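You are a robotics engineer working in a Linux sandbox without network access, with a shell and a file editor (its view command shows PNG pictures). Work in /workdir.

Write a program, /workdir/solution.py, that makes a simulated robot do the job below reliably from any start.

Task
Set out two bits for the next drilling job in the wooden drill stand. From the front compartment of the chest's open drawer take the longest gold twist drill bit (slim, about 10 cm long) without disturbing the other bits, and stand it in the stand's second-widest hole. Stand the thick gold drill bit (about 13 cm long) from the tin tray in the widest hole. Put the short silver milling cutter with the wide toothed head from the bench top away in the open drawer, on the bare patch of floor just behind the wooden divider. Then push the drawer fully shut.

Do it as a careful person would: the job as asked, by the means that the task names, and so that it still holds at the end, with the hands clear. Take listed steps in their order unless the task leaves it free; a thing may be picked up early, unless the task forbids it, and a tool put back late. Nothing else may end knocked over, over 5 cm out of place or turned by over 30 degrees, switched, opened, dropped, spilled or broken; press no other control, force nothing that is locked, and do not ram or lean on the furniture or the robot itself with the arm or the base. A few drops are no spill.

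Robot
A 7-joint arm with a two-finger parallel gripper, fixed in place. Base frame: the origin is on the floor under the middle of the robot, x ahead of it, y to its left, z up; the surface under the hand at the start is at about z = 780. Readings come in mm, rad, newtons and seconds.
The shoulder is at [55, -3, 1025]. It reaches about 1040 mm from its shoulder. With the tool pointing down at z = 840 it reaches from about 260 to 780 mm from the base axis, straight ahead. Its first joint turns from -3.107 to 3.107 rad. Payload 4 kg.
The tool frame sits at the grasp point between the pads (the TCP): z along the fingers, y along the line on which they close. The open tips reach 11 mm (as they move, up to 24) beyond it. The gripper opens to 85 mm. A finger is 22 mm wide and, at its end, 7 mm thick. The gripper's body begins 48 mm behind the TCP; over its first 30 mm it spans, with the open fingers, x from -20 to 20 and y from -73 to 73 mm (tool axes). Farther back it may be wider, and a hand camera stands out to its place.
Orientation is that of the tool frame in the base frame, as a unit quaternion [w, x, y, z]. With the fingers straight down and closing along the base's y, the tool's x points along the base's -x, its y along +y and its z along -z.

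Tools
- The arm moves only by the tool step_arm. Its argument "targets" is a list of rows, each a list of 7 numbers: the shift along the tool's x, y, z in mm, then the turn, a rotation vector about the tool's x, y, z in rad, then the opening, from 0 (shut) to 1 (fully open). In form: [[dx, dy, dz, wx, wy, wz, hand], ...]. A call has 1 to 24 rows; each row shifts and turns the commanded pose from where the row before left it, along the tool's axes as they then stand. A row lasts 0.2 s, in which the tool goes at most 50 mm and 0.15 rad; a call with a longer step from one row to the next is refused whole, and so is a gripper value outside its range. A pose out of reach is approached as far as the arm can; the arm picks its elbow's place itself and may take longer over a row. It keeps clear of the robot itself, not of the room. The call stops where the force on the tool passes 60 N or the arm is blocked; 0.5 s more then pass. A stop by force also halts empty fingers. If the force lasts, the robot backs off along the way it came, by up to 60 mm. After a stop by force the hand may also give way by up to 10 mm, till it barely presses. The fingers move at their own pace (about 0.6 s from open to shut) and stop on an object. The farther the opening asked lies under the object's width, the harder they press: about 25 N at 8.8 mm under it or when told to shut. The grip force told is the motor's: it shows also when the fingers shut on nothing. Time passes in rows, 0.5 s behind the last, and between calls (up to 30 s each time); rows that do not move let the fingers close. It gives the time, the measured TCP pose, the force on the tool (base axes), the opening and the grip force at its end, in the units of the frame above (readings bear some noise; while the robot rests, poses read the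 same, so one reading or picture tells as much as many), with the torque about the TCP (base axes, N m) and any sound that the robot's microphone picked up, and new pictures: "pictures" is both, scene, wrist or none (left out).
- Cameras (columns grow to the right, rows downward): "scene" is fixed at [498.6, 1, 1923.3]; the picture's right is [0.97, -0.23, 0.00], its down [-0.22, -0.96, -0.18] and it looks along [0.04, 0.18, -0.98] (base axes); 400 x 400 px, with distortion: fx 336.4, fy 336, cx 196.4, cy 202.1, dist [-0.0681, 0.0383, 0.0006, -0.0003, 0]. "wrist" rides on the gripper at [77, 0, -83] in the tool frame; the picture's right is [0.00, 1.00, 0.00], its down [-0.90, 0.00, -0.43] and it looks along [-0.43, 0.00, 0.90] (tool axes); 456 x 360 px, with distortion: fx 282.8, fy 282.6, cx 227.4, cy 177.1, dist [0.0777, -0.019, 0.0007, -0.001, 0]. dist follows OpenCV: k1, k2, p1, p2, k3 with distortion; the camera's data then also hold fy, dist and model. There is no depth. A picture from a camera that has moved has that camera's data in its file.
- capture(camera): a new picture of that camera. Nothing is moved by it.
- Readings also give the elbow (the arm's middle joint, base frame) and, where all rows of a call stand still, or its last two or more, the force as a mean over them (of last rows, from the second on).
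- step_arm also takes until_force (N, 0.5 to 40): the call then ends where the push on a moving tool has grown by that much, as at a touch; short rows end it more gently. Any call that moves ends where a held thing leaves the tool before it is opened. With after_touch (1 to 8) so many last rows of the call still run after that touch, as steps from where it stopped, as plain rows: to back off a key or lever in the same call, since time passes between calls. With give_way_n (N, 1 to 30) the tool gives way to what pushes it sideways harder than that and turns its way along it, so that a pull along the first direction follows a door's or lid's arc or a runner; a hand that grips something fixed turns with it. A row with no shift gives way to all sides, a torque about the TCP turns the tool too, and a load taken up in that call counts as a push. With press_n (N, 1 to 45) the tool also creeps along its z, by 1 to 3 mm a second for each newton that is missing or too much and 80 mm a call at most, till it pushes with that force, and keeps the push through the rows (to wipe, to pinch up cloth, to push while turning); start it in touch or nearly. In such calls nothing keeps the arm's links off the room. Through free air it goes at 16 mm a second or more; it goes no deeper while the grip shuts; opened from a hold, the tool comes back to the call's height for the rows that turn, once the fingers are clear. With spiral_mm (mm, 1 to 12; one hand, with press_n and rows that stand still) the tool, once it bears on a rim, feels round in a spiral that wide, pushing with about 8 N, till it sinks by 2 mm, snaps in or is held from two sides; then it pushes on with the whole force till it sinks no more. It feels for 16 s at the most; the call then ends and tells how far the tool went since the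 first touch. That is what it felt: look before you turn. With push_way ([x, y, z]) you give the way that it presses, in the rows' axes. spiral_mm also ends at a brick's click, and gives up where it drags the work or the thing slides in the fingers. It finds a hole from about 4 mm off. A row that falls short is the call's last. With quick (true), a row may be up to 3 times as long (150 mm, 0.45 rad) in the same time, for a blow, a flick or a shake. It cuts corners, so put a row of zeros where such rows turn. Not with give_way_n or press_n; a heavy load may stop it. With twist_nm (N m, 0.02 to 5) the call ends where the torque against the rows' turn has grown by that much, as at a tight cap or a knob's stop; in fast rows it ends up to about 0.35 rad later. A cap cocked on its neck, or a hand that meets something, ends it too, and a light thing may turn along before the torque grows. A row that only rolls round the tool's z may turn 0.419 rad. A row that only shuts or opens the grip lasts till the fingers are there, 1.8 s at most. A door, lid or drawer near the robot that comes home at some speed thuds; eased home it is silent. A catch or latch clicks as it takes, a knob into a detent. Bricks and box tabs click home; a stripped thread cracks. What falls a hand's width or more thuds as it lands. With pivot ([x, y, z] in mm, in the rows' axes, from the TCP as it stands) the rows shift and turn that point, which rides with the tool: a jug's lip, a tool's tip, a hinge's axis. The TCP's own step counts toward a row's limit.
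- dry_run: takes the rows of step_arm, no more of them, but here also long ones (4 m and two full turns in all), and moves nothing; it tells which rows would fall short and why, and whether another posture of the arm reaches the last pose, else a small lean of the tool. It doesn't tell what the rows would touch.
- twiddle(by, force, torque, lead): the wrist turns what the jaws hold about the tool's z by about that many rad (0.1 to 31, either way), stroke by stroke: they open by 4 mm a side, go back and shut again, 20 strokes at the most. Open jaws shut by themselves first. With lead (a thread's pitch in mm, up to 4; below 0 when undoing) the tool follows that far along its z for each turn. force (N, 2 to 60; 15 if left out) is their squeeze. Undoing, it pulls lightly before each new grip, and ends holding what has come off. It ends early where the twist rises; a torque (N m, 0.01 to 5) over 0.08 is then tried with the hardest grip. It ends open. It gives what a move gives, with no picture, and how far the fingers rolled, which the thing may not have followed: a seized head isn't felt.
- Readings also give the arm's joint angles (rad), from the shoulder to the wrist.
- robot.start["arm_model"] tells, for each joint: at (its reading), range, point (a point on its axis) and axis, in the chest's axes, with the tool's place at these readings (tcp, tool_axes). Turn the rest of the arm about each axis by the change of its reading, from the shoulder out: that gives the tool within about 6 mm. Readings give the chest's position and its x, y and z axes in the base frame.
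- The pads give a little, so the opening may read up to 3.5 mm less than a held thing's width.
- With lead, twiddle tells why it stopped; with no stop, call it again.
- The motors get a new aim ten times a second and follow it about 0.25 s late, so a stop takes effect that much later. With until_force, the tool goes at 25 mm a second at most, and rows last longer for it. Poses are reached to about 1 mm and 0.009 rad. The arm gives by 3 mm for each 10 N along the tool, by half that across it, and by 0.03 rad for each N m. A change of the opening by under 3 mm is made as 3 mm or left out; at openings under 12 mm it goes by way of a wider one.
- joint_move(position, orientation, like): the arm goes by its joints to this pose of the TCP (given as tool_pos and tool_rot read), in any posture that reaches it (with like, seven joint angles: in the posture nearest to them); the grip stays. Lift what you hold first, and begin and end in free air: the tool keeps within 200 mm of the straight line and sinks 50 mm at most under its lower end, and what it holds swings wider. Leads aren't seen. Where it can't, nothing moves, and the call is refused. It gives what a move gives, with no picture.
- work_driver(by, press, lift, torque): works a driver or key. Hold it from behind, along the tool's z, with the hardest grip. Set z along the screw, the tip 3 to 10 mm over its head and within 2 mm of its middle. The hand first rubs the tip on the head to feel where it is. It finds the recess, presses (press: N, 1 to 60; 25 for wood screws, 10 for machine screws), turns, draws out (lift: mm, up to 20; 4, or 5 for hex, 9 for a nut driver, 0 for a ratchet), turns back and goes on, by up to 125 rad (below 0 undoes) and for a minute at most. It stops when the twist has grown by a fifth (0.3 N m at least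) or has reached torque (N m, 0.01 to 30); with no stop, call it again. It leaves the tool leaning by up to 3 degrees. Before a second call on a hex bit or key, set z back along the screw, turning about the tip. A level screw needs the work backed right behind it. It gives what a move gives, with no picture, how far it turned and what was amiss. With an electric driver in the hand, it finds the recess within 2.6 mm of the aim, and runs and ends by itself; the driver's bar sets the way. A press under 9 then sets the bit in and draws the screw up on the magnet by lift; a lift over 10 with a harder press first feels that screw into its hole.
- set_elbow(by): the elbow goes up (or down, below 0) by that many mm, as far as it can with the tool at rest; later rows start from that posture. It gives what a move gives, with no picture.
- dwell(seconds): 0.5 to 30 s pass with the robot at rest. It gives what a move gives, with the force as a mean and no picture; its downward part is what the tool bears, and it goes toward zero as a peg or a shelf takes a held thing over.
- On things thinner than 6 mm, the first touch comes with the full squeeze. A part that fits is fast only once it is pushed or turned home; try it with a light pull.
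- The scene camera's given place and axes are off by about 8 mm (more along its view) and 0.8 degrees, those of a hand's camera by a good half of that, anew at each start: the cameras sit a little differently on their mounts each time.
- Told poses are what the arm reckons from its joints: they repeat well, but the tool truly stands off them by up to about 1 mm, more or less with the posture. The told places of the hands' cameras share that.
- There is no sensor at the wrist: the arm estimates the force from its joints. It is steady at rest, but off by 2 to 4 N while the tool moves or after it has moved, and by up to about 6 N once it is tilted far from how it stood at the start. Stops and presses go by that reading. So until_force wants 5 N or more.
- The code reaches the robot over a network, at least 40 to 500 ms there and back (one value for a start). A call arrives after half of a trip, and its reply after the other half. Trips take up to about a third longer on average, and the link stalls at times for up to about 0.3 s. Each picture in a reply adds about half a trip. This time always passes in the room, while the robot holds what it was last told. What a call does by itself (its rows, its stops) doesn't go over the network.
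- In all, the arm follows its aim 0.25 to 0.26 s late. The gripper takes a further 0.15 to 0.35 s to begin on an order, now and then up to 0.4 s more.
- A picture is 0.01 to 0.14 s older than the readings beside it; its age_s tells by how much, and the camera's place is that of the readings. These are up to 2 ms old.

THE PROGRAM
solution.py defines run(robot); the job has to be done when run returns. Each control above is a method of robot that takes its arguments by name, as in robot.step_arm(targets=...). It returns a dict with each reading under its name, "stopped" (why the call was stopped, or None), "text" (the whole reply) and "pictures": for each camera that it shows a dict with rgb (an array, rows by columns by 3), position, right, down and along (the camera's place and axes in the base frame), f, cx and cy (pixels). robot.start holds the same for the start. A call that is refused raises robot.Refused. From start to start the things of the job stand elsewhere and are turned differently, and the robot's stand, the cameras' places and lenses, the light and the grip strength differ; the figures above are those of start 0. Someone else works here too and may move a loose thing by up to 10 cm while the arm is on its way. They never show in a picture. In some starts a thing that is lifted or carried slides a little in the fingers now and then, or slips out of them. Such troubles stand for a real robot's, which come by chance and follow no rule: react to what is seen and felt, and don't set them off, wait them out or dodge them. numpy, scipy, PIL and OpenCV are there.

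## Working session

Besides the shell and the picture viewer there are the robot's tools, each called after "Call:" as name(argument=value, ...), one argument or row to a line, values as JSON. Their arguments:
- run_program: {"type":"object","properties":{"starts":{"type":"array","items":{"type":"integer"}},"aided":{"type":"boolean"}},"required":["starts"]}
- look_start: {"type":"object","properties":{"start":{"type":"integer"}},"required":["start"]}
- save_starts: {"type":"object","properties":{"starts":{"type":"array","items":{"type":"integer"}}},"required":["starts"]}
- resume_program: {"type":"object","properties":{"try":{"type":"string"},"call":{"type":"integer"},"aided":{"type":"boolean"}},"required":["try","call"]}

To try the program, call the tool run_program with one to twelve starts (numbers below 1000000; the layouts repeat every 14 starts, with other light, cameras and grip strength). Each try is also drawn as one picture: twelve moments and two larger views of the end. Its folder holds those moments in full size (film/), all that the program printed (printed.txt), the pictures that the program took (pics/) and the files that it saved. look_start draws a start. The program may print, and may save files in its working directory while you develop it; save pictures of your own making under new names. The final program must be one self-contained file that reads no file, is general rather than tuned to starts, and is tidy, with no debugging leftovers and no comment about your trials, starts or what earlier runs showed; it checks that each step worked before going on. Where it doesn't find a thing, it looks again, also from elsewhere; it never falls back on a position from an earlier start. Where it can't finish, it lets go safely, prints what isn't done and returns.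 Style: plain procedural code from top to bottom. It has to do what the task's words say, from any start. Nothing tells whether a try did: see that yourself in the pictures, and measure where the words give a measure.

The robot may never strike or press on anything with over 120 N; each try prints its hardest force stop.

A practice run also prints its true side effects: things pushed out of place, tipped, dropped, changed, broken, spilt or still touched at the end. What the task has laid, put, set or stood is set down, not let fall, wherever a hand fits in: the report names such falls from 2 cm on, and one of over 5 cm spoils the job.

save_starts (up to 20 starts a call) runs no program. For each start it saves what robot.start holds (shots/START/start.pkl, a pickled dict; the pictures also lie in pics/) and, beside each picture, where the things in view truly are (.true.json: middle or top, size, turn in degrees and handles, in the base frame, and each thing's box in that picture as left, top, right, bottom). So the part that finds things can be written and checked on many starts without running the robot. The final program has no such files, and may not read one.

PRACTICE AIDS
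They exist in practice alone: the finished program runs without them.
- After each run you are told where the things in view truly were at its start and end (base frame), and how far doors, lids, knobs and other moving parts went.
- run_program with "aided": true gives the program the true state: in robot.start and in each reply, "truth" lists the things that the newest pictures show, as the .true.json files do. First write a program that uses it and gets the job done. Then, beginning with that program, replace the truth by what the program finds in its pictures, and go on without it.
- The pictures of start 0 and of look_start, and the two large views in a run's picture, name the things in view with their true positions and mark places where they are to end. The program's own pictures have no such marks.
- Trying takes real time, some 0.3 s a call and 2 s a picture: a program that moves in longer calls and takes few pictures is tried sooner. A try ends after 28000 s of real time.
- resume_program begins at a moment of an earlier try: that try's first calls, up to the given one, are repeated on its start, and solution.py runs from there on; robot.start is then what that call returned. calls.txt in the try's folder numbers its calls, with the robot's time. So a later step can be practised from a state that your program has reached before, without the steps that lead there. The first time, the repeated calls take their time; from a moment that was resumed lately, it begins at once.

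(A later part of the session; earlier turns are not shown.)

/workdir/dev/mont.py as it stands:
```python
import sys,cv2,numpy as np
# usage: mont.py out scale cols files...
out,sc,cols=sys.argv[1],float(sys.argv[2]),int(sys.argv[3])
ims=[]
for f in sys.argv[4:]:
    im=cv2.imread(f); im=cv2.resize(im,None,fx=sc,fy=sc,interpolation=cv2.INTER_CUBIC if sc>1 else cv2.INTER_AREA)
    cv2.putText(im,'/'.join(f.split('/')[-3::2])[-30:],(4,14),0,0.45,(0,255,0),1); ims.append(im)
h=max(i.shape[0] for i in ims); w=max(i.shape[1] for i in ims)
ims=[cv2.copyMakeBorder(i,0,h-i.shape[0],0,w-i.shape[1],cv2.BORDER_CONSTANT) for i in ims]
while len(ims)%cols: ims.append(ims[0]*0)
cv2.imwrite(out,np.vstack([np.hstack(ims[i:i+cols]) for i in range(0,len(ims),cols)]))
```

Call:
run_program(
  starts=[46212,46213,46214,46215,46216,46217,46218,46219,46220,46221,46222,46223],
)

```text
start 46212: the program ran to its end; ended at 261 s after 120 calls; force stops 0; side effects: none; picture: runs/067_start46212/film.png
truly, at the start (base frame, mm): 6.8 mm twist drill bit middle [606.0, 211.0, 1015.0], turned -42.0 degrees; 8 mm hole of the drill stand top [451.0, 445.0, 790.0], turned 80.0 degrees; used 10 mm twist drill bit middle [634.0, -162.0, 789.0], turned -84.0 degrees; 10 mm hole of the drill stand top [456.0, 475.0, 790.0], turned 80.0 degrees; T-slot mill middle [478.0, 109.0, 788.0], turned 158.0 degrees; drill drawer back compartment top [722.0, 122.0, 1005.0], turned -90.0 degrees; drill drawer middle [689.0, 150.0, 1051.0], slid to 232.0 (shut 0.0, open 285.0); spotting drill middle [598.0, 76.0, 1009.0], turned 4.0 degrees; steel dowel pin middle [593.0, 34.0, 1008.0], turned -3.0 degrees; centre finder middle [597.0, 41.0, 1007.0], turned -7.0 degrees; 3 mm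 twist drill bit middle [594.0, 145.0, 1009.0], turned 11.0 degrees; 3.5 mm twist drill bit middle [595.0, 141.0, 1007.0], turned 27.0 degrees; thread tap middle [606.0, 46.0, 1010.0], turned -4.0 degrees; stub drill bit middle [610.0, 112.0, 1013.0], turned 7.0 degrees; end mill middle [612.0, 65.0, 1007.0], turned 8.0 degrees; 4 mm twist drill bit middle [607.0, 136.0, 1010.0], turned 22.0 degrees
truly, at the end (base frame, mm): 8 mm hole of the drill stand top [450.0, 444.0, 790.0], turned 81.0 degrees; used 10 mm twist drill bit middle [455.0, 473.0, 856.0], turned 86.0 degrees; 10 mm hole of the drill stand top [455.0, 473.0, 790.0], turned 81.0 degrees; drill drawer middle [921.0, 150.0, 1051.0], slid to 0.0 (shut 0.0, open 285.0); hand tool drawer middle [921.0, 150.0, 1198.0], slid to 0.0 (shut 0.0, open 285.0); ear defenders middle [950.0, 150.0, 1346.0], turned -75.0 degrees; odds and ends drawer middle [919.0, 150.0, 874.0], slid to 0.0 (shut 0.0, open 285.0); centre punch middle [650.0, 20.0, 785.0], turned -22.0 degrees; left eye shield middle [804.0, -223.0, 995.0], turned to -0.0 degrees (shut 0.0, open 95.0); digital caliper middle [670.0, 445.0, 784.0], turned -90.0 degrees
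truly, parts that move: drill drawer slides from 0 (shut) to 285 (open) mm: 232 at the start, -0 to 232 on the way, 0 at the end; parts scale tare button slides from 0 (shut) to 2 (open) mm: -0 at the start, -0 to -0 on the way, -0 at the end; caliper slider slides from 0 (shut) to 140 (open) mm: 0 at the start, 0 to 0 on the way, 0 at the end; left eye shield turns from 0 (shut) to 95 (open) degrees: -0 at the start, -0 to -0 on the way, -0 at the end; left tool rest slides from 0 (shut) to 14 (open) mm: 0 at the start, 0 to 0 on the way, 0 at the end; left tool rest knob turns from 0 (shut) to 90 (open) degrees: 0 at the start, 0 to 0 on the way, 0 at the end; hand tool drawer slides from 0 (shut) to 285 (open) mm: 0 at the start, 0 to 0 on the way, 0 at the end; odds and ends drawer slides from 0 (shut) to 285 (open) mm: 0 at the start, 0 to 0 on the way, 0 at the end
Done.

start 46213: the program ran to its end; ended at 416 s after 198 calls; force stops 0; side effects: none; picture: runs/067_start46213/film.png
truly, at the start (base frame, mm): 6.8 mm twist drill bit middle [606.0, 311.0, 1015.0], turned -42.0 degrees; 8 mm hole of the drill stand top [434.0, 515.0, 790.0], turned 63.0 degrees; used 10 mm twist drill bit middle [634.0, -62.0, 789.0], turned -84.0 degrees; 10 mm hole of the drill stand top [447.0, 541.0, 790.0], turned 63.0 degrees; T-slot mill middle [412.0, 208.0, 788.0], turned -23.0 degrees; drill drawer back compartment top [722.0, 222.0, 1005.0], turned -90.0 degrees; drill drawer middle [689.0, 250.0, 1051.0], slid to 232.0 (shut 0.0, open 285.0); 3 mm twist drill bit middle [594.0, 245.0, 1009.0], turned 11.0 degrees; 3.5 mm twist drill bit middle [595.0, 241.0, 1007.0], turned 27.0 degrees; 3 mm twist drill bit middle [605.0, 283.0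, 1006.0], turned 11.0 degrees; 3.5 mm twist drill bit middle [616.0, 345.0, 1007.0], turned 4.0 degrees; 3.5 mm twist drill bit middle [616.0, 315.0, 1007.0], turned 10.0 degrees; 9 mm twist drill bit middle [623.0, 339.0, 1015.0], turned -22.0 degrees; 3.5 mm twist drill bit middle [616.0, 361.0, 1007.0], turned 1.0 degrees; 5.5 mm twist drill bit middle [618.0, 334.0, 1008.0], turned 9.0 degrees; 3.5 mm twist drill bit middle [616.0, 299.0, 1007.0], turned 11.0 degrees
truly, at the end (base frame, mm): 6.8 mm twist drill bit middle [432.0, 514.0, 837.0], turned -166.0 degrees; 8 mm hole of the drill stand top [434.0, 515.0, 790.0], turned 63.0 degrees; used 10 mm twist drill bit middle [448.0, 541.0, 856.0], turned 66.0 degrees; 10 mm hole of the drill stand top [447.0, 541.0, 790.0], turned 63.0 degrees; drill drawer middle [921.0, 250.0, 1051.0], slid to 0.0 (shut 0.0, open 285.0); hand tool drawer middle [921.0, 250.0, 1198.0], slid to 0.0 (shut 0.0, open 285.0); odds and ends drawer middle [919.0, 250.0, 874.0], slid to 0.0 (shut 0.0, open 285.0); centre punch middle [650.0, 120.0, 785.0], turned -22.0 degrees; left eye shield middle [804.0, -123.0, 995.0], turned to -0.0 degrees (shut 0.0, open 95.0); digital caliper middle [670.0, 545.0, 784.0], turned -90.0 degrees
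truly, parts that move: drill drawer slides from 0 (shut) to 285 (open) mm: 232 at the start, -0 to 232 on the way, 0 at the end; caliper slider slides from 0 (shut) to 140 (open) mm: 0 at the start, 0 to 0 on the way, 0 at the end; left eye shield turns from 0 (shut) to 95 (open) degrees: -0 at the start, -0 to -0 on the way, -0 at the end; left tool rest slides from 0 (shut) to 14 (open) mm: 0 at the start, 0 to 0 on the way, 0 at the end; left tool rest knob turns from 0 (shut) to 90 (open) degrees: 0 at the start, 0 to 0 on the way, 0 at the end; parts scale tare button slides from 0 (shut) to 2 (open) mm: -0 at the start, -0 to -0 on the way, -0 at the end; hand tool drawer slides from 0 (shut) to 285 (open) mm: 0 at the start, 0 to 0 on the way, 0 at the end; odds and ends drawer slides from 0 (shut) to 285 (open) mm: 0 at the start, 0 to 0 on the way, 0 at the end
A try failed because the thick gold bit slipped out.
Done.

start 46214: the program ran to its end; ended at 302 s after 127 calls; force stops 0; side effects: none; picture: runs/067_start46214/film.png
truly, at the start (base frame, mm): 6.8 mm twist drill bit middle [556.0, 261.0, 1015.0], turned -42.0 degrees; 8 mm hole of the drill stand top [402.0, 415.0, 790.0], turned -77.0 degrees; used 10 mm twist drill bit middle [584.0, -112.0, 789.0], turned -84.0 degrees; 10 mm hole of the drill stand top [408.0, 385.0, 790.0], turned -77.0 degrees; T-slot mill middle [337.0, 145.0, 788.0], turned -55.0 degrees; drill drawer back compartment top [672.0, 172.0, 1005.0], turned -90.0 degrees; drill drawer middle [639.0, 200.0, 1051.0], slid to 232.0 (shut 0.0, open 285.0); 3 mm twist drill bit middle [544.0, 195.0, 1009.0], turned 11.0 degrees; corner rounding mill middle [568.0, 209.0, 1012.0], turned 11.0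 degrees; 3.5 mm twist drill bit middle [566.0, 250.0, 1007.0], turned 11.0 degrees; 3.5 mm twist drill bit middle [566.0, 265.0, 1007.0], turned 10.0 degrees; 9 mm twist drill bit middle [573.0, 289.0, 1015.0], turned -22.0 degrees; 3.5 mm twist drill bit middle [570.0, 269.0, 1007.0], turned 9.0 degrees; 5.5 mm twist drill bit middle [568.0, 284.0, 1008.0], turned 9.0 degrees; 5.5 mm twist drill bit middle [570.0, 278.0, 1008.0], turned 9.0 degrees; end mill middle [580.0, 225.0, 1010.0], turned 10.0 degrees
truly, at the end (base frame, mm): used 10 mm twist drill bit middle [409.0, 387.0, 856.0], turned -73.0 degrees; 10 mm hole of the drill stand top [409.0, 387.0, 790.0], turned -77.0 degrees; drill drawer middle [871.0, 200.0, 1051.0], slid to 0.0 (shut 0.0, open 285.0); hand tool drawer middle [871.0, 200.0, 1198.0], slid to 0.0 (shut 0.0, open 285.0); ear defenders middle [900.0, 200.0, 1346.0], turned -75.0 degrees; odds and ends drawer middle [869.0, 200.0, 874.0], slid to 0.0 (shut 0.0, open 285.0); centre punch middle [600.0, 70.0, 785.0], turned -22.0 degrees; left eye shield middle [754.0, -173.0, 995.0], turned to -0.0 degrees (shut 0.0, open 95.0); digital caliper middle [620.0, 495.0, 784.0], turned -90.0 degrees
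truly, parts that move: drill drawer slides from 0 (shut) to 285 (open) mm: 232 at the start, -0 to 232 on the way, 0 at the end; caliper slider slides from 0 (shut) to 140 (open) mm: 0 at the start, 0 to 0 on the way, 0 at the end; left eye shield turns from 0 (shut) to 95 (open) degrees: -0 at the start, -0 to -0 on the way, -0 at the end; left tool rest slides from 0 (shut) to 14 (open) mm: 0 at the start, 0 to 0 on the way, 0 at the end; left tool rest knob turns from 0 (shut) to 90 (open) degrees: 0 at the start, 0 to 0 on the way, 0 at the end; 3-7 mm drill case lid turns from 0 (shut) to 150 (open) degrees: -0 at the start, -0 to -0 on the way, -0 at the end; 3-8 mm drill case lid turns from 0 (shut) to 150 (open) degrees: -0 at the start, -0 to -0 on the way, -0 at the end; hand tool drawer slides from 0 (shut) to 285 (open) mm: 0 at the start, 0 to 0 on the way, 0 at the end
Done.

start 46215: the program ran to its end; ended at 253 s after 126 calls; force stops 0; side effects: none; picture: runs/067_start46215/film.png
truly, at the start (base frame, mm): 6.8 mm twist drill bit middle [556.0, 311.0, 1015.0], turned -42.0 degrees; 8 mm hole of the drill stand top [380.0, 525.0, 790.0], turned 53.0 degrees; used 10 mm twist drill bit middle [584.0, -62.0, 789.0], turned -84.0 degrees; 10 mm hole of the drill stand top [398.0, 549.0, 790.0], turned 53.0 degrees; T-slot mill middle [371.0, 196.0, 788.0], turned 75.0 degrees; drill drawer back compartment top [672.0, 222.0, 1005.0], turned -90.0 degrees; drill drawer middle [639.0, 250.0, 1051.0], slid to 232.0 (shut 0.0, open 285.0); 3 mm twist drill bit middle [544.0, 245.0, 1009.0], turned 11.0 degrees; 3.5 mm twist drill bit middle [545.0, 241.0, 1007.0], turned 27.0 degrees; 3 mm twist drill bit middle [555.0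, 283.0, 1006.0], turned 11.0 degrees; 4 mm twist drill bit middle [558.0, 236.0, 1010.0], turned 22.0 degrees; 3.5 mm twist drill bit middle [566.0, 315.0, 1007.0], turned 10.0 degrees; 3.5 mm twist drill bit middle [566.0, 300.0, 1007.0], turned 11.0 degrees; 3.5 mm twist drill bit middle [566.0, 345.0, 1007.0], turned 4.0 degrees; 9 mm twist drill bit middle [573.0, 339.0, 1015.0], turned -22.0 degrees; 5.5 mm twist drill bit middle [568.0, 334.0, 1008.0], turned 9.0 degrees
truly, at the end (base frame, mm): used 10 mm twist drill bit middle [398.0, 547.0, 856.0], turned 55.0 degrees; drill drawer middle [871.0, 250.0, 1051.0], slid to 0.0 (shut 0.0, open 285.0); hand tool drawer middle [871.0, 250.0, 1198.0], slid to 0.0 (shut 0.0, open 285.0); ear defenders middle [900.0, 250.0, 1346.0], turned -75.0 degrees; odds and ends drawer middle [869.0, 250.0, 874.0], slid to 0.0 (shut 0.0, open 285.0); centre punch middle [600.0, 120.0, 785.0], turned -22.0 degrees; left eye shield middle [754.0, -123.0, 995.0], turned to -0.0 degrees (shut 0.0, open 95.0); digital caliper middle [620.0, 545.0, 784.0], turned -90.0 degrees
truly, parts that move: drill drawer slides from 0 (shut) to 285 (open) mm: 232 at the start, -0 to 232 on the way, 0 at the end; caliper slider slides from 0 (shut) to 140 (open) mm: 0 at the start, 0 to 0 on the way, 0 at the end; left eye shield turns from 0 (shut) to 95 (open) degrees: -0 at the start, -0 to -0 on the way, -0 at the end; left tool rest slides from 0 (shut) to 14 (open) mm: 0 at the start, 0 to 0 on the way, 0 at the end; left tool rest knob turns from 0 (shut) to 90 (open) degrees: 0 at the start, 0 to 0 on the way, 0 at the end; parts scale tare button slides from 0 (shut) to 2 (open) mm: -0 at the start, -0 to -0 on the way, -0 at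 the end; hand tool drawer slides from 0 (shut) to 285 (open) mm: 0 at the start, 0 to 0 on the way, 0 at the end; odds and ends drawer slides from 0 (shut) to 285 (open) mm: 0 at the start, 0 to 0 on the way, 0 at the end
Done.

start 46216: the program ran to its end; ended at 257 s after 126 calls; force stops 0; side effects: none; picture: runs/067_start46216/film.png
truly, at the start (base frame, mm): 6.8 mm twist drill bit middle [556.0, 261.0, 1015.0], turned -42.0 degrees; 8 mm hole of the drill stand top [355.0, 482.0, 790.0], turned 128.0 degrees; used 10 mm twist drill bit middle [584.0, -112.0, 789.0], turned -84.0 degrees; 10 mm hole of the drill stand top [336.0, 505.0, 790.0], turned 128.0 degrees; T-slot mill middle [412.0, 131.0, 788.0], turned 137.0 degrees; drill drawer middle [639.0, 200.0, 1051.0], slid to 232.0 (shut 0.0, open 285.0); 3.5 mm twist drill bit middle [566.0, 250.0, 1007.0], turned 11.0 degrees; 3.5 mm twist drill bit middle [566.0, 265.0, 1007.0], turned 10.0 degrees; 9 mm twist drill bit middle [573.0, 289.0, 1015.0], turned -22.0 degrees; 5.5 mm twist drill bit middle [568.0, 284.0, 1008.0], turned 9.0 degrees; 5.5 mm twist drill bit middle [570.0, 278.0, 1008.0], turned 9.0 degrees; end mill middle [580.0, 225.0, 1010.0], turned 10.0 degrees; 5.5 mm twist drill bit middle [569.0, 300.0, 1008.0], turned 4.0 degrees; 4.5 mm twist drill bit middle [568.0, 316.0, 1007.0], turned 1.0 degrees; centre drill middle [597.0, 260.0, 1010.0], turned 11.0 degrees
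truly, at the end (base frame, mm): 6.8 mm twist drill bit middle [357.0, 487.0, 837.0], turned -7.0 degrees; 8 mm hole of the drill stand top [356.0, 487.0, 790.0], turned 126.0 degrees; used 10 mm twist drill bit middle [339.0, 511.0, 856.0], turned 123.0 degrees; 10 mm hole of the drill stand top [339.0, 511.0, 790.0], turned 126.0 degrees; drill drawer middle [871.0, 200.0, 1051.0], slid to 0.0 (shut 0.0, open 285.0); hand tool drawer middle [871.0, 200.0, 1198.0], slid to 0.0 (shut 0.0, open 285.0); ear defenders middle [900.0, 200.0, 1346.0], turned -75.0 degrees; odds and ends drawer middle [869.0, 200.0, 874.0], slid to 0.0 (shut 0.0, open 285.0); centre punch middle [600.0, 70.0, 785.0], turned -22.0 degrees; left eye shield middle [754.0, -173.0, 995.0], turned to -0.0 degrees (shut 0.0, open 95.0); digital caliper middle [620.0, 495.0, 784.0], turned -90.0 degrees
truly, parts that move: drill drawer slides from 0 (shut) to 285 (open) mm: 232 at the start, -0 to 232 on the way, 0 at the end; parts scale tare button slides from 0 (shut) to 2 (open) mm: -0 at the start, -0 to -0 on the way, -0 at the end; caliper slider slides from 0 (shut) to 140 (open) mm: 0 at the start, 0 to 0 on the way, 0 at the end; left eye shield turns from 0 (shut) to 95 (open) degrees: -0 at the start, -0 to -0 on the way, -0 at the end; left tool rest slides from 0 (shut) to 14 (open) mm: 0 at the start, 0 to 0 on the way, 0 at the end; left tool rest knob turns from 0 (shut) to 90 (open) degrees: 0 at the start, 0 to 0 on the way, 0 at the end; grinder switch turns from -7 (shut) to 7 (open) degrees: -7 at the start, -7 to -7 on the way, -7 at the end; 3-8 mm drill case lid turns from 0 (shut) to 150 (open) degrees: -0 at the start, -0 to -0 on the way, -0 at the end
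Done.

start 46217: the program ran to its end; ended at 294 s after 128 calls; force stops 0; side effects: none; picture: runs/067_start46217/film.png
truly, at the start (base frame, mm): 6.8 mm twist drill bit middle [556.0, 311.0, 1015.0], turned -42.0 degrees; 8 mm hole of the drill stand top [380.0, 470.0, 790.0], turned -90.0 degrees; used 10 mm twist drill bit middle [584.0, -62.0, 789.0], turned -84.0 degrees; 10 mm hole of the drill stand top [380.0, 440.0, 790.0], turned -90.0 degrees; T-slot mill middle [395.0, 179.0, 788.0], turned 60.0 degrees; drill drawer back compartment top [672.0, 222.0, 1005.0], turned -90.0 degrees; drill drawer middle [639.0, 250.0, 1051.0], slid to 232.0 (shut 0.0, open 285.0); steel dowel pin middle [543.0, 134.0, 1008.0], turned -3.0 degrees; centre finder middle [547.0, 141.0, 1007.0], turned -7.0 degrees; thread tap middle [556.0, 146.0, 1010.0], turned -4.0 degrees; spotting drill middle [548.0, 176.0, 1009.0], turned 4.0 degrees; end mill middle [562.0, 165.0, 1007.0], turned 8.0 degrees; spotting drill middle [567.0, 187.0, 1009.0], turned -1.0 degrees; stub drill bit middle [560.0, 212.0, 1013.0], turned 7.0 degrees; 3 mm twist drill bit middle [544.0, 245.0, 1009.0], turned 11.0 degrees; transfer punch middle [571.0, 201.0, 1006.0], turned -171.0 degrees
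truly, at the end (base frame, mm): 8 mm hole of the drill stand top [382.0, 472.0, 790.0], turned -89.0 degrees; used 10 mm twist drill bit middle [382.0, 442.0, 856.0], turned -94.0 degrees; drill drawer middle [871.0, 250.0, 1051.0], slid to 0.0 (shut 0.0, open 285.0); hand tool drawer middle [871.0, 250.0, 1198.0], slid to 0.0 (shut 0.0, open 285.0); odds and ends drawer middle [869.0, 250.0, 874.0], slid to 0.0 (shut 0.0, open 285.0); centre punch middle [600.0, 120.0, 785.0], turned -22.0 degrees; left eye shield middle [754.0, -123.0, 995.0], turned to -0.0 degrees (shut 0.0, open 95.0); digital caliper middle [620.0, 545.0, 784.0], turned -90.0 degrees
truly, parts that move: drill drawer slides from 0 (shut) to 285 (open) mm: 232 at the start, -0 to 232 on the way, 0 at the end; left eye shield turns from 0 (shut) to 95 (open) degrees: -0 at the start, -0 to -0 on the way, -0 at the end; left tool rest slides from 0 (shut) to 14 (open) mm: 0 at the start, 0 to 0 on the way, 0 at the end; left tool rest knob turns from 0 (shut) to 90 (open) degrees: 0 at the start, 0 to 0 on the way, 0 at the end; hand tool drawer slides from 0 (shut) to 285 (open) mm: 0 at the start, 0 to 0 on the way, 0 at the end; odds and ends drawer slides from 0 (shut) to 285 (open) mm: 0 at the start, 0 to 0 on the way, 0 at the end
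Done.

start 46218: the program ran to its end; ended at 250 s after 121 calls; force stops 0; side effects: none; picture: runs/067_start46218/film.png
truly, at the start (base frame, mm): 6.8 mm twist drill bit middle [556.0, 261.0, 1015.0], turned -42.0 degrees; 8 mm hole of the drill stand top [351.0, 463.0, 790.0], turned 173.0 degrees; used 10 mm twist drill bit middle [584.0, -112.0, 789.0], turned -84.0 degrees; 10 mm hole of the drill stand top [321.0, 467.0, 790.0], turned 173.0 degrees; T-slot mill middle [417.0, 162.0, 788.0], turned -113.0 degrees; drill drawer middle [639.0, 200.0, 1051.0], slid to 232.0 (shut 0.0, open 285.0); 9 mm twist drill bit middle [573.0, 289.0, 1015.0], turned -22.0 degrees; 4.5 mm twist drill bit middle [568.0, 316.0, 1007.0], turned 1.0 degrees; 5.5 mm twist drill bit middle [568.0, 284.0, 1008.0], turned 9.0 degrees; 3.5 mm twist drill bit middle [566.0, 265.0, 1007.0], turned 10.0 degrees; 5.5 mm twist drill bit middle [569.0, 300.0, 1008.0], turned 4.0 degrees; 5.5 mm twist drill bit middle [570.0, 278.0, 1008.0], turned 9.0 degrees; 3.5 mm twist drill bit middle [566.0, 250.0, 1007.0], turned 11.0 degrees; 3.5 mm twist drill bit middle [570.0, 269.0, 1007.0], turned 9.0 degrees; 4 mm twist drill bit middle [558.0, 186.0, 1010.0], turned 22.0 degrees; corner rounding mill middle [568.0, 209.0, 1012.0], turned 11.0 degrees
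truly, at the end (base frame, mm): 6.8 mm twist drill bit middle [352.0, 467.0, 837.0], turned 168.0 degrees; 8 mm hole of the drill stand top [353.0, 467.0, 790.0], turned 172.0 degrees; used 10 mm twist drill bit middle [324.0, 471.0, 856.0], turned 172.0 degrees; 10 mm hole of the drill stand top [324.0, 471.0, 790.0], turned 172.0 degrees; drill drawer middle [871.0, 200.0, 1051.0], slid to 0.0 (shut 0.0, open 285.0); hand tool drawer middle [871.0, 200.0, 1198.0], slid to 0.0 (shut 0.0, open 285.0); ear defenders middle [900.0, 200.0, 1346.0], turned -75.0 degrees; odds and ends drawer middle [869.0, 200.0, 874.0], slid to 0.0 (shut 0.0, open 285.0); centre punch middle [600.0, 70.0, 785.0], turned -22.0 degrees; left eye shield middle [754.0, -173.0, 995.0], turned to -0.0 degrees (shut 0.0, open 95.0); digital caliper middle [620.0, 495.0, 784.0], turned -90.0 degrees
truly, parts that move: drill drawer slides from 0 (shut) to 285 (open) mm: 232 at the start, -0 to 232 on the way, 0 at the end; parts scale tare button slides from 0 (shut) to 2 (open) mm: -0 at the start, -0 to -0 on the way, -0 at the end; caliper slider slides from 0 (shut) to 140 (open) mm: 0 at the start, 0 to 0 on the way, 0 at the end; 3-7 mm drill case lid turns from 0 (shut) to 150 (open) degrees: -0 at the start, -0 to -0 on the way, -0 at the end; left eye shield turns from 0 (shut) to 95 (open) degrees: -0 at the start, -0 to -0 on the way, -0 at the end; left tool rest slides from 0 (shut) to 14 (open) mm: 0 at the start, 0 to 0 on the way, 0 at the end; left tool rest knob turns from 0 (shut) to 90 (open) degrees: 0 at the start, 0 to 0 on the way, 0 at the end; hand tool drawer slides from 0 (shut) to 285 (open) mm: 0 at the start, 0 to 0 on the way, 0 at the end
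Done.

start 46219: the program ran to its end; ended at 269 s after 125 calls; force stops 0; side effects: none; picture: runs/067_start46219/film.png
truly, at the start (base frame, mm): 6.8 mm twist drill bit middle [556.0, 311.0, 1015.0], turned -42.0 degrees; 8 mm hole of the drill stand top [367.0, 515.0, 790.0], turned 167.0 degrees; used 10 mm twist drill bit middle [584.0, -62.0, 789.0], turned -84.0 degrees; 10 mm hole of the drill stand top [338.0, 521.0, 790.0], turned 167.0 degrees; T-slot mill middle [355.0, 193.0, 788.0], turned -115.0 degrees; drill drawer back compartment top [672.0, 222.0, 1005.0], turned -90.0 degrees; drill drawer middle [639.0, 250.0, 1051.0], slid to 232.0 (shut 0.0, open 285.0); steel dowel pin middle [543.0, 134.0, 1008.0], turned -3.0 degrees; centre finder middle [547.0, 141.0, 1007.0], turned -7.0 degrees; thread tap middle [556.0, 146.0, 1010.0], turned -4.0 degrees; spotting drill middle [548.0, 176.0, 1009.0], turned 4.0 degrees; end mill middle [562.0, 165.0, 1007.0], turned 8.0 degrees; spotting drill middle [567.0, 187.0, 1009.0], turned -1.0 degrees; stub drill bit middle [560.0, 212.0, 1013.0], turned 7.0 degrees; 3.5 mm twist drill bit middle [545.0, 241.0, 1007.0], turned 27.0 degrees; transfer punch middle [571.0, 201.0, 1006.0], turned -171.0 degrees
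truly, at the end (base frame, mm): 6.8 mm twist drill bit middle [365.0, 513.0, 837.0], turned 180.0 degrees; 8 mm hole of the drill stand top [367.0, 513.0, 790.0], turned 168.0 degrees; used 10 mm twist drill bit middle [338.0, 519.0, 856.0], turned 168.0 degrees; 10 mm hole of the drill stand top [338.0, 519.0, 790.0], turned 168.0 degrees; drill drawer middle [871.0, 250.0, 1051.0], slid to 0.0 (shut 0.0, open 285.0); hand tool drawer middle [871.0, 250.0, 1198.0], slid to 0.0 (shut 0.0, open 285.0); odds and ends drawer middle [869.0, 250.0, 874.0], slid to 0.0 (shut 0.0, open 285.0); centre punch middle [600.0, 120.0, 785.0], turned -22.0 degrees; left eye shield middle [754.0, -123.0, 995.0], turned to -0.0 degrees (shut 0.0, open 95.0); digital caliper middle [620.0, 545.0, 784.0], turned -90.0 degrees
truly, parts that move: drill drawer slides from 0 (shut) to 285 (open) mm: 232 at the start, -0 to 232 on the way, 0 at the end; caliper slider slides from 0 (shut) to 140 (open) mm: 0 at the start, 0 to 0 on the way, 0 at the end; left eye shield turns from 0 (shut) to 95 (open) degrees: -0 at the start, -0 to -0 on the way, -0 at the end; left tool rest slides from 0 (shut) to 14 (open) mm: 0 at the start, 0 to 0 on the way, 0 at the end; left tool rest knob turns from 0 (shut) to 90 (open) degrees: 0 at the start, 0 to 0 on the way, 0 at the end; hand tool drawer slides from 0 (shut) to 285 (open) mm: 0 at the start, 0 to 0 on the way, 0 at the end; odds and ends drawer slides from 0 (shut) to 285 (open) mm: 0 at the start, 0 to 0 on the way, 0 at the end
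Done.

start 46220: the program ran to its end; ended at 340 s after 150 calls; force stops 0; side effects: none; picture: runs/067_start46220/film.png
truly, at the start (base frame, mm): 6.8 mm twist drill bit middle [556.0, 211.0, 1015.0], turned -42.0 degrees; 8 mm hole of the drill stand top [360.0, 418.0, 790.0], turned 169.0 degrees; used 10 mm twist drill bit middle [584.0, -162.0, 789.0], turned -84.0 degrees; 10 mm hole of the drill stand top [330.0, 424.0, 790.0], turned 169.0 degrees; T-slot mill middle [409.0, 100.0, 788.0], turned 100.0 degrees; drill drawer back compartment top [672.0, 122.0, 1005.0], turned -90.0 degrees; drill drawer middle [639.0, 150.0, 1051.0], slid to 232.0 (shut 0.0, open 285.0); steel dowel pin middle [543.0, 35.0, 1008.0], turned -3.0 degrees; centre finder middle [547.0, 41.0, 1007.0], turned -7.0 degrees; thread tap middle [556.0, 46.0, 1010.0], turned -4.0 degrees; spotting drill middle [548.0, 76.0, 1009.0], turned 4.0 degrees; end mill middle [562.0, 65.0, 1007.0], turned 8.0 degrees; thread tap middle [596.0, 33.0, 1007.0], turned -1.0 degrees; countersink middle [598.0, 38.0, 1008.0], turned -1.0 degrees; thread tap middle [594.0, 42.0, 1007.0], turned -2.0 degrees; spotting drill middle [567.0, 87.0, 1009.0], turned -1.0 degrees
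truly, at the end (base frame, mm): 6.8 mm twist drill bit middle [359.0, 423.0, 837.0], turned -150.0 degrees; 8 mm hole of the drill stand top [361.0, 424.0, 790.0], turned 165.0 degrees; used 10 mm twist drill bit middle [332.0, 431.0, 856.0], turned 169.0 degrees; 10 mm hole of the drill stand top [332.0, 431.0, 790.0], turned 165.0 degrees; drill drawer middle [871.0, 150.0, 1051.0], slid to 0.0 (shut 0.0, open 285.0); hand tool drawer middle [871.0, 150.0, 1198.0], slid to 0.0 (shut 0.0, open 285.0); ear defenders middle [900.0, 150.0, 1346.0], turned -75.0 degrees; odds and ends drawer middle [869.0, 150.0, 874.0], slid to 0.0 (shut 0.0, open 285.0); centre punch middle [600.0, 20.0, 785.0], turned -22.0 degrees; left eye shield middle [754.0, -223.0, 995.0], turned to -0.0 degrees (shut 0.0, open 95.0); digital caliper middle [619.0, 445.0, 784.0], turned -90.0 degrees
truly, parts that move: drill drawer slides from 0 (shut) to 285 (open) mm: 232 at the start, -0 to 232 on the way, 0 at the end; parts scale tare button slides from 0 (shut) to 2 (open) mm: -0 at the start, -0 to -0 on the way, -0 at the end; caliper slider slides from 0 (shut) to 140 (open) mm: 0 at the start, 0 to 0 on the way, 0 at the end; left eye shield turns from 0 (shut) to 95 (open) degrees: -0 at the start, -0 to -0 on the way, -0 at the end; left tool rest slides from 0 (shut) to 14 (open) mm: 0 at the start, 0 to 0 on the way, 0 at the end; left tool rest knob turns from 0 (shut) to 90 (open) degrees: 0 at the start, 0 to 0 on the way, 0 at the end; hand tool drawer slides from 0 (shut) to 285 (open) mm: 0 at the start, 0 to 0 on the way, 0 at the end; odds and ends drawer slides from 0 (shut) to 285 (open) mm: 0 at the start, 0 to 0 on the way, 0 at the end
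A try failed because the thick gold bit slipped out.
Done.

start 46221: the program ran to its end; ended at 277 s after 123 calls; force stops 0; side effects: none; picture: runs/067_start46221/film.png
truly, at the start (base frame, mm): 6.8 mm twist drill bit middle [556.0, 211.0, 1015.0], turned -42.0 degrees; 8 mm hole of the drill stand top [368.0, 350.0, 790.0], turned -90.0 degrees; used 10 mm twist drill bit middle [584.0, -162.0, 789.0], turned -84.0 degrees; 10 mm hole of the drill stand top [368.0, 320.0, 790.0], turned -90.0 degrees; T-slot mill middle [309.0, 73.0, 788.0], turned 85.0 degrees; drill drawer back compartment top [672.0, 122.0, 1005.0], turned -90.0 degrees; drill drawer middle [639.0, 150.0, 1051.0], slid to 232.0 (shut 0.0, open 285.0); spotting drill middle [567.0, 87.0, 1009.0], turned -1.0 degrees; stub drill bit middle [560.0, 112.0, 1013.0], turned 7.0 degrees; countersink middle [598.0, 37.0, 1008.0], turned -1.0 degrees; thread tap middle [593.0, 55.0, 1007.0], turned 9.0 degrees; thread tap middle [592.0, 65.0, 1007.0], turned 9.0 degrees; centre drill middle [599.0, 50.0, 1007.0], turned 5.0 degrees; countersink middle [598.0, 61.0, 1007.0], turned 9.0 degrees; centre drill middle [586.0, 96.0, 1008.0], turned 2.0 degrees; countersink middle [600.0, 75.0, 1007.0], turned 7.0 degrees
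truly, at the end (base frame, mm): 6.8 mm twist drill bit middle [371.0, 353.0, 837.0], turned 84.0 degrees; 8 mm hole of the drill stand top [371.0, 351.0, 790.0], turned -89.0 degrees; used 10 mm twist drill bit middle [371.0, 321.0, 856.0], turned -89.0 degrees; 10 mm hole of the drill stand top [371.0, 321.0, 790.0], turned -89.0 degrees; drill drawer middle [871.0, 150.0, 1051.0], slid to 0.0 (shut 0.0, open 285.0); hand tool drawer middle [871.0, 150.0, 1198.0], slid to 0.0 (shut 0.0, open 285.0); ear defenders middle [900.0, 150.0, 1346.0], turned -75.0 degrees; odds and ends drawer middle [869.0, 150.0, 874.0], slid to 0.0 (shut 0.0, open 285.0); centre punch middle [600.0, 20.0, 785.0], turned -22.0 degrees; left eye shield middle [754.0, -223.0, 995.0], turned to -0.0 degrees (shut 0.0, open 95.0); digital caliper middle [620.0, 445.0, 784.0], turned -90.0 degrees
truly, parts that move: drill drawer slides from 0 (shut) to 285 (open) mm: 232 at the start, -0 to 232 on the way, 0 at the end; caliper slider slides from 0 (shut) to 140 (open) mm: 0 at the start, 0 to 0 on the way, 0 at the end; parts scale tare button slides from 0 (shut) to 2 (open) mm: -0 at the start, -0 to -0 on the way, -0 at the end; left eye shield turns from 0 (shut) to 95 (open) degrees: -0 at the start, -0 to -0 on the way, -0 at the end; left tool rest slides from 0 (shut) to 14 (open) mm: 0 at the start, 0 to 0 on the way, 0 at the end; hand tool drawer slides from 0 (shut) to 285 (open) mm: 0 at the start, 0 to 0 on the way, 0 at the end; odds and ends drawer slides from 0 (shut) to 285 (open) mm: 0 at the start, 0 to 0 on the way, 0 at the end
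Done.

start 46222: the program ran to its end; ended at 267 s after 124 calls; force stops 0; side effects: none; picture: runs/067_start46222/film.png
truly, at the start (base frame, mm): 6.8 mm twist drill bit middle [606.0, 211.0, 1015.0], turned -42.0 degrees; 8 mm hole of the drill stand top [418.0, 384.0, 790.0], turned -150.0 degrees; used 10 mm twist drill bit middle [634.0, -162.0, 789.0], turned -84.0 degrees; 10 mm hole of the drill stand top [392.0, 369.0, 790.0], turned -150.0 degrees; T-slot mill middle [422.0, 94.0, 788.0], turned 25.0 degrees; drill drawer middle [689.0, 150.0, 1051.0], slid to 232.0 (shut 0.0, open 285.0); 3 mm twist drill bit middle [594.0, 145.0, 1009.0], turned 11.0 degrees; 3 mm twist drill bit middle [605.0, 183.0, 1006.0], turned 11.0 degrees; 9 mm twist drill bit middle [623.0, 239.0, 1015.0], turned -22.0 degrees; 4.5 mm twist drill bit middle [618.0, 266.0, 1007.0], turned 1.0 degrees; 5.5 mm twist drill bit middle [618.0, 234.0, 1008.0], turned 9.0 degrees; 3.5 mm twist drill bit middle [616.0, 215.0, 1007.0], turned 10.0 degrees; 5.5 mm twist drill bit middle [619.0, 250.0, 1008.0], turned 4.0 degrees; 5.5 mm twist drill bit middle [620.0, 228.0, 1008.0], turned 9.0 degrees; 3.5 mm twist drill bit middle [616.0, 199.0, 1007.0], turned 11.0 degrees; 3.5 mm twist drill bit middle [620.0, 219.0, 1007.0], turned 9.0 degrees
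truly, at the end (base frame, mm): 6.8 mm twist drill bit middle [421.0, 390.0, 837.0], turned 49.0 degrees; 8 mm hole of the drill stand top [421.0, 388.0, 790.0], turned -151.0 degrees; used 10 mm twist drill bit middle [394.0, 374.0, 856.0], turned -153.0 degrees; 10 mm hole of the drill stand top [394.0, 374.0, 790.0], turned -151.0 degrees; drill drawer middle [921.0, 150.0, 1051.0], slid to 0.0 (shut 0.0, open 285.0); hand tool drawer middle [921.0, 150.0, 1198.0], slid to 0.0 (shut 0.0, open 285.0); ear defenders middle [950.0, 150.0, 1346.0], turned -75.0 degrees; odds and ends drawer middle [919.0, 150.0, 874.0], slid to 0.0 (shut 0.0, open 285.0); centre punch middle [650.0, 20.0, 785.0], turned -22.0 degrees; left eye shield middle [804.0, -223.0, 995.0], turned to -0.0 degrees (shut 0.0, open 95.0); digital caliper middle [670.0, 445.0, 784.0], turned -90.0 degrees
truly, parts that move: drill drawer slides from 0 (shut) to 285 (open) mm: 232 at the start, -0 to 232 on the way, 0 at the end; parts scale tare button slides from 0 (shut) to 2 (open) mm: -0 at the start, -0 to -0 on the way, -0 at the end; caliper slider slides from 0 (shut) to 140 (open) mm: 0 at the start, 0 to 0 on the way, 0 at the end; left eye shield turns from 0 (shut) to 95 (open) degrees: -0 at the start, -0 to -0 on the way, -0 at the end; left tool rest slides from 0 (shut) to 14 (open) mm: 0 at the start, 0 to 0 on the way, 0 at the end; left tool rest knob turns from 0 (shut) to 90 (open) degrees: 0 at the start, 0 to 0 on the way, 0 at the end; 3-7 mm drill case lid turns from 0 (shut) to 150 (open) degrees: -0 at the start, -0 to -0 on the way, -0 at the end; 3-8 mm drill case lid turns from 0 (shut) to 150 (open) degrees: -0 at the start, -0 to -0 on the way, -0 at the end
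Done.

start 46223: the program ran to its end; ended at 253 s after 123 calls; force stops 0; side effects: none; picture: runs/067_start46223/film.png
truly, at the start (base frame, mm): 8 mm hole of the drill stand top [398.0, 528.0, 790.0], turned 73.0 degrees; used 10 mm twist drill bit middle [584.0, -62.0, 789.0], turned -84.0 degrees; 10 mm hole of the drill stand top [407.0, 556.0, 790.0], turned 73.0 degrees; T-slot mill middle [393.0, 190.0, 788.0], turned -23.0 degrees; drill drawer back compartment top [672.0, 222.0, 1005.0], turned -90.0 degrees; drill drawer middle [639.0, 250.0, 1051.0], slid to 232.0 (shut 0.0, open 285.0); countersink middle [598.0, 137.0, 1008.0], turned -1.0 degrees; centre drill middle [599.0, 150.0, 1007.0], turned 5.0 degrees; lid middle [485.0, -425.0, 990.0], turned -70.0 degrees; thread tap middle [592.0, 165.0, 1007.0], turned 9.0 degrees; countersink middle [598.0, 161.0, 1007.0], turned 9.0 degrees; spotting drill middle [567.0, 187.0, 1009.0], turned -1.0 degrees; wooden cap middle [618.0, 162.0, 1017.0], turned 34.0 degrees; countersink middle [600.0, 175.0, 1007.0], turned 7.0 degrees; stub drill bit middle [560.0, 212.0, 1013.0], turned 7.0 degrees; centre drill middle [586.0, 196.0, 1008.0], turned 2.0 degrees
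truly, at the end (base frame, mm): 6.8 mm twist drill bit middle [397.0, 526.0, 837.0], turned 153.0 degrees; 8 mm hole of the drill stand top [398.0, 525.0, 790.0], turned 73.0 degrees; used 10 mm twist drill bit middle [407.0, 554.0, 856.0], turned 77.0 degrees; 10 mm hole of the drill stand top [407.0, 554.0, 790.0], turned 73.0 degrees; drill drawer middle [871.0, 250.0, 1051.0], slid to 0.0 (shut 0.0, open 285.0); hand tool drawer middle [871.0, 250.0, 1198.0], slid to 0.0 (shut 0.0, open 285.0); ear defenders middle [900.0, 250.0, 1346.0], turned -75.0 degrees; odds and ends drawer middle [869.0, 250.0, 874.0], slid to 0.0 (shut 0.0, open 285.0); left eye shield middle [754.0, -123.0, 995.0], turned to -0.0 degrees (shut 0.0, open 95.0); digital caliper middle [620.0, 545.0, 784.0], turned -90.0 degrees
truly, parts that move: drill drawer slides from 0 (shut) to 285 (open) mm: 232 at the start, -0 to 232 on the way, 0 at the end; caliper slider slides from 0 (shut) to 140 (open) mm: 0 at the start, 0 to 0 on the way, 0 at the end; left eye shield turns from 0 (shut) to 95 (open) degrees: -0 at the start, -0 to -0 on the way, -0 at the end; left tool rest slides from 0 (shut) to 14 (open) mm: 0 at the start, 0 to 0 on the way, 0 at the end; left tool rest knob turns from 0 (shut) to 90 (open) degrees: 0 at the start, 0 to 0 on the way, 0 at the end; parts scale tare button slides from 0 (shut) to 2 (open) mm: -0 at the start, -0 to -0 on the way, -0 at the end; hand tool drawer slides from 0 (shut) to 285 (open) mm: 0 at the start, 0 to 0 on the way, 0 at the end; odds and ends drawer slides from 0 (shut) to 285 (open) mm: 0 at the start, 0 to 0 on the way, 0 at the end
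Done.
```

```bash
cd /workdir; python3 dev/mont.py dev/tmp.png 0.85 4 $(for r in runs/067_start*; do ls $r/pics/*_wrist.png | tail -1; done); python3 dev/mont.py dev/tmp2.png 0.6 7 $(ls runs/067_start46213/pics/*_wrist.png | tail -n +15); python3 dev/mont.py dev/tmp3.png 0.6 7 $(ls runs/067_start46220/pics/*_wrist.png | tail -n +15); python3 dev/mont.py dev/tmp4.png 0.85 4 $(for s in 46212 46214 46215 46217; do ls runs/067_start$s/pics/*_wrist.png | tail -5 | head -1; done)
```

```text
(no output)
```

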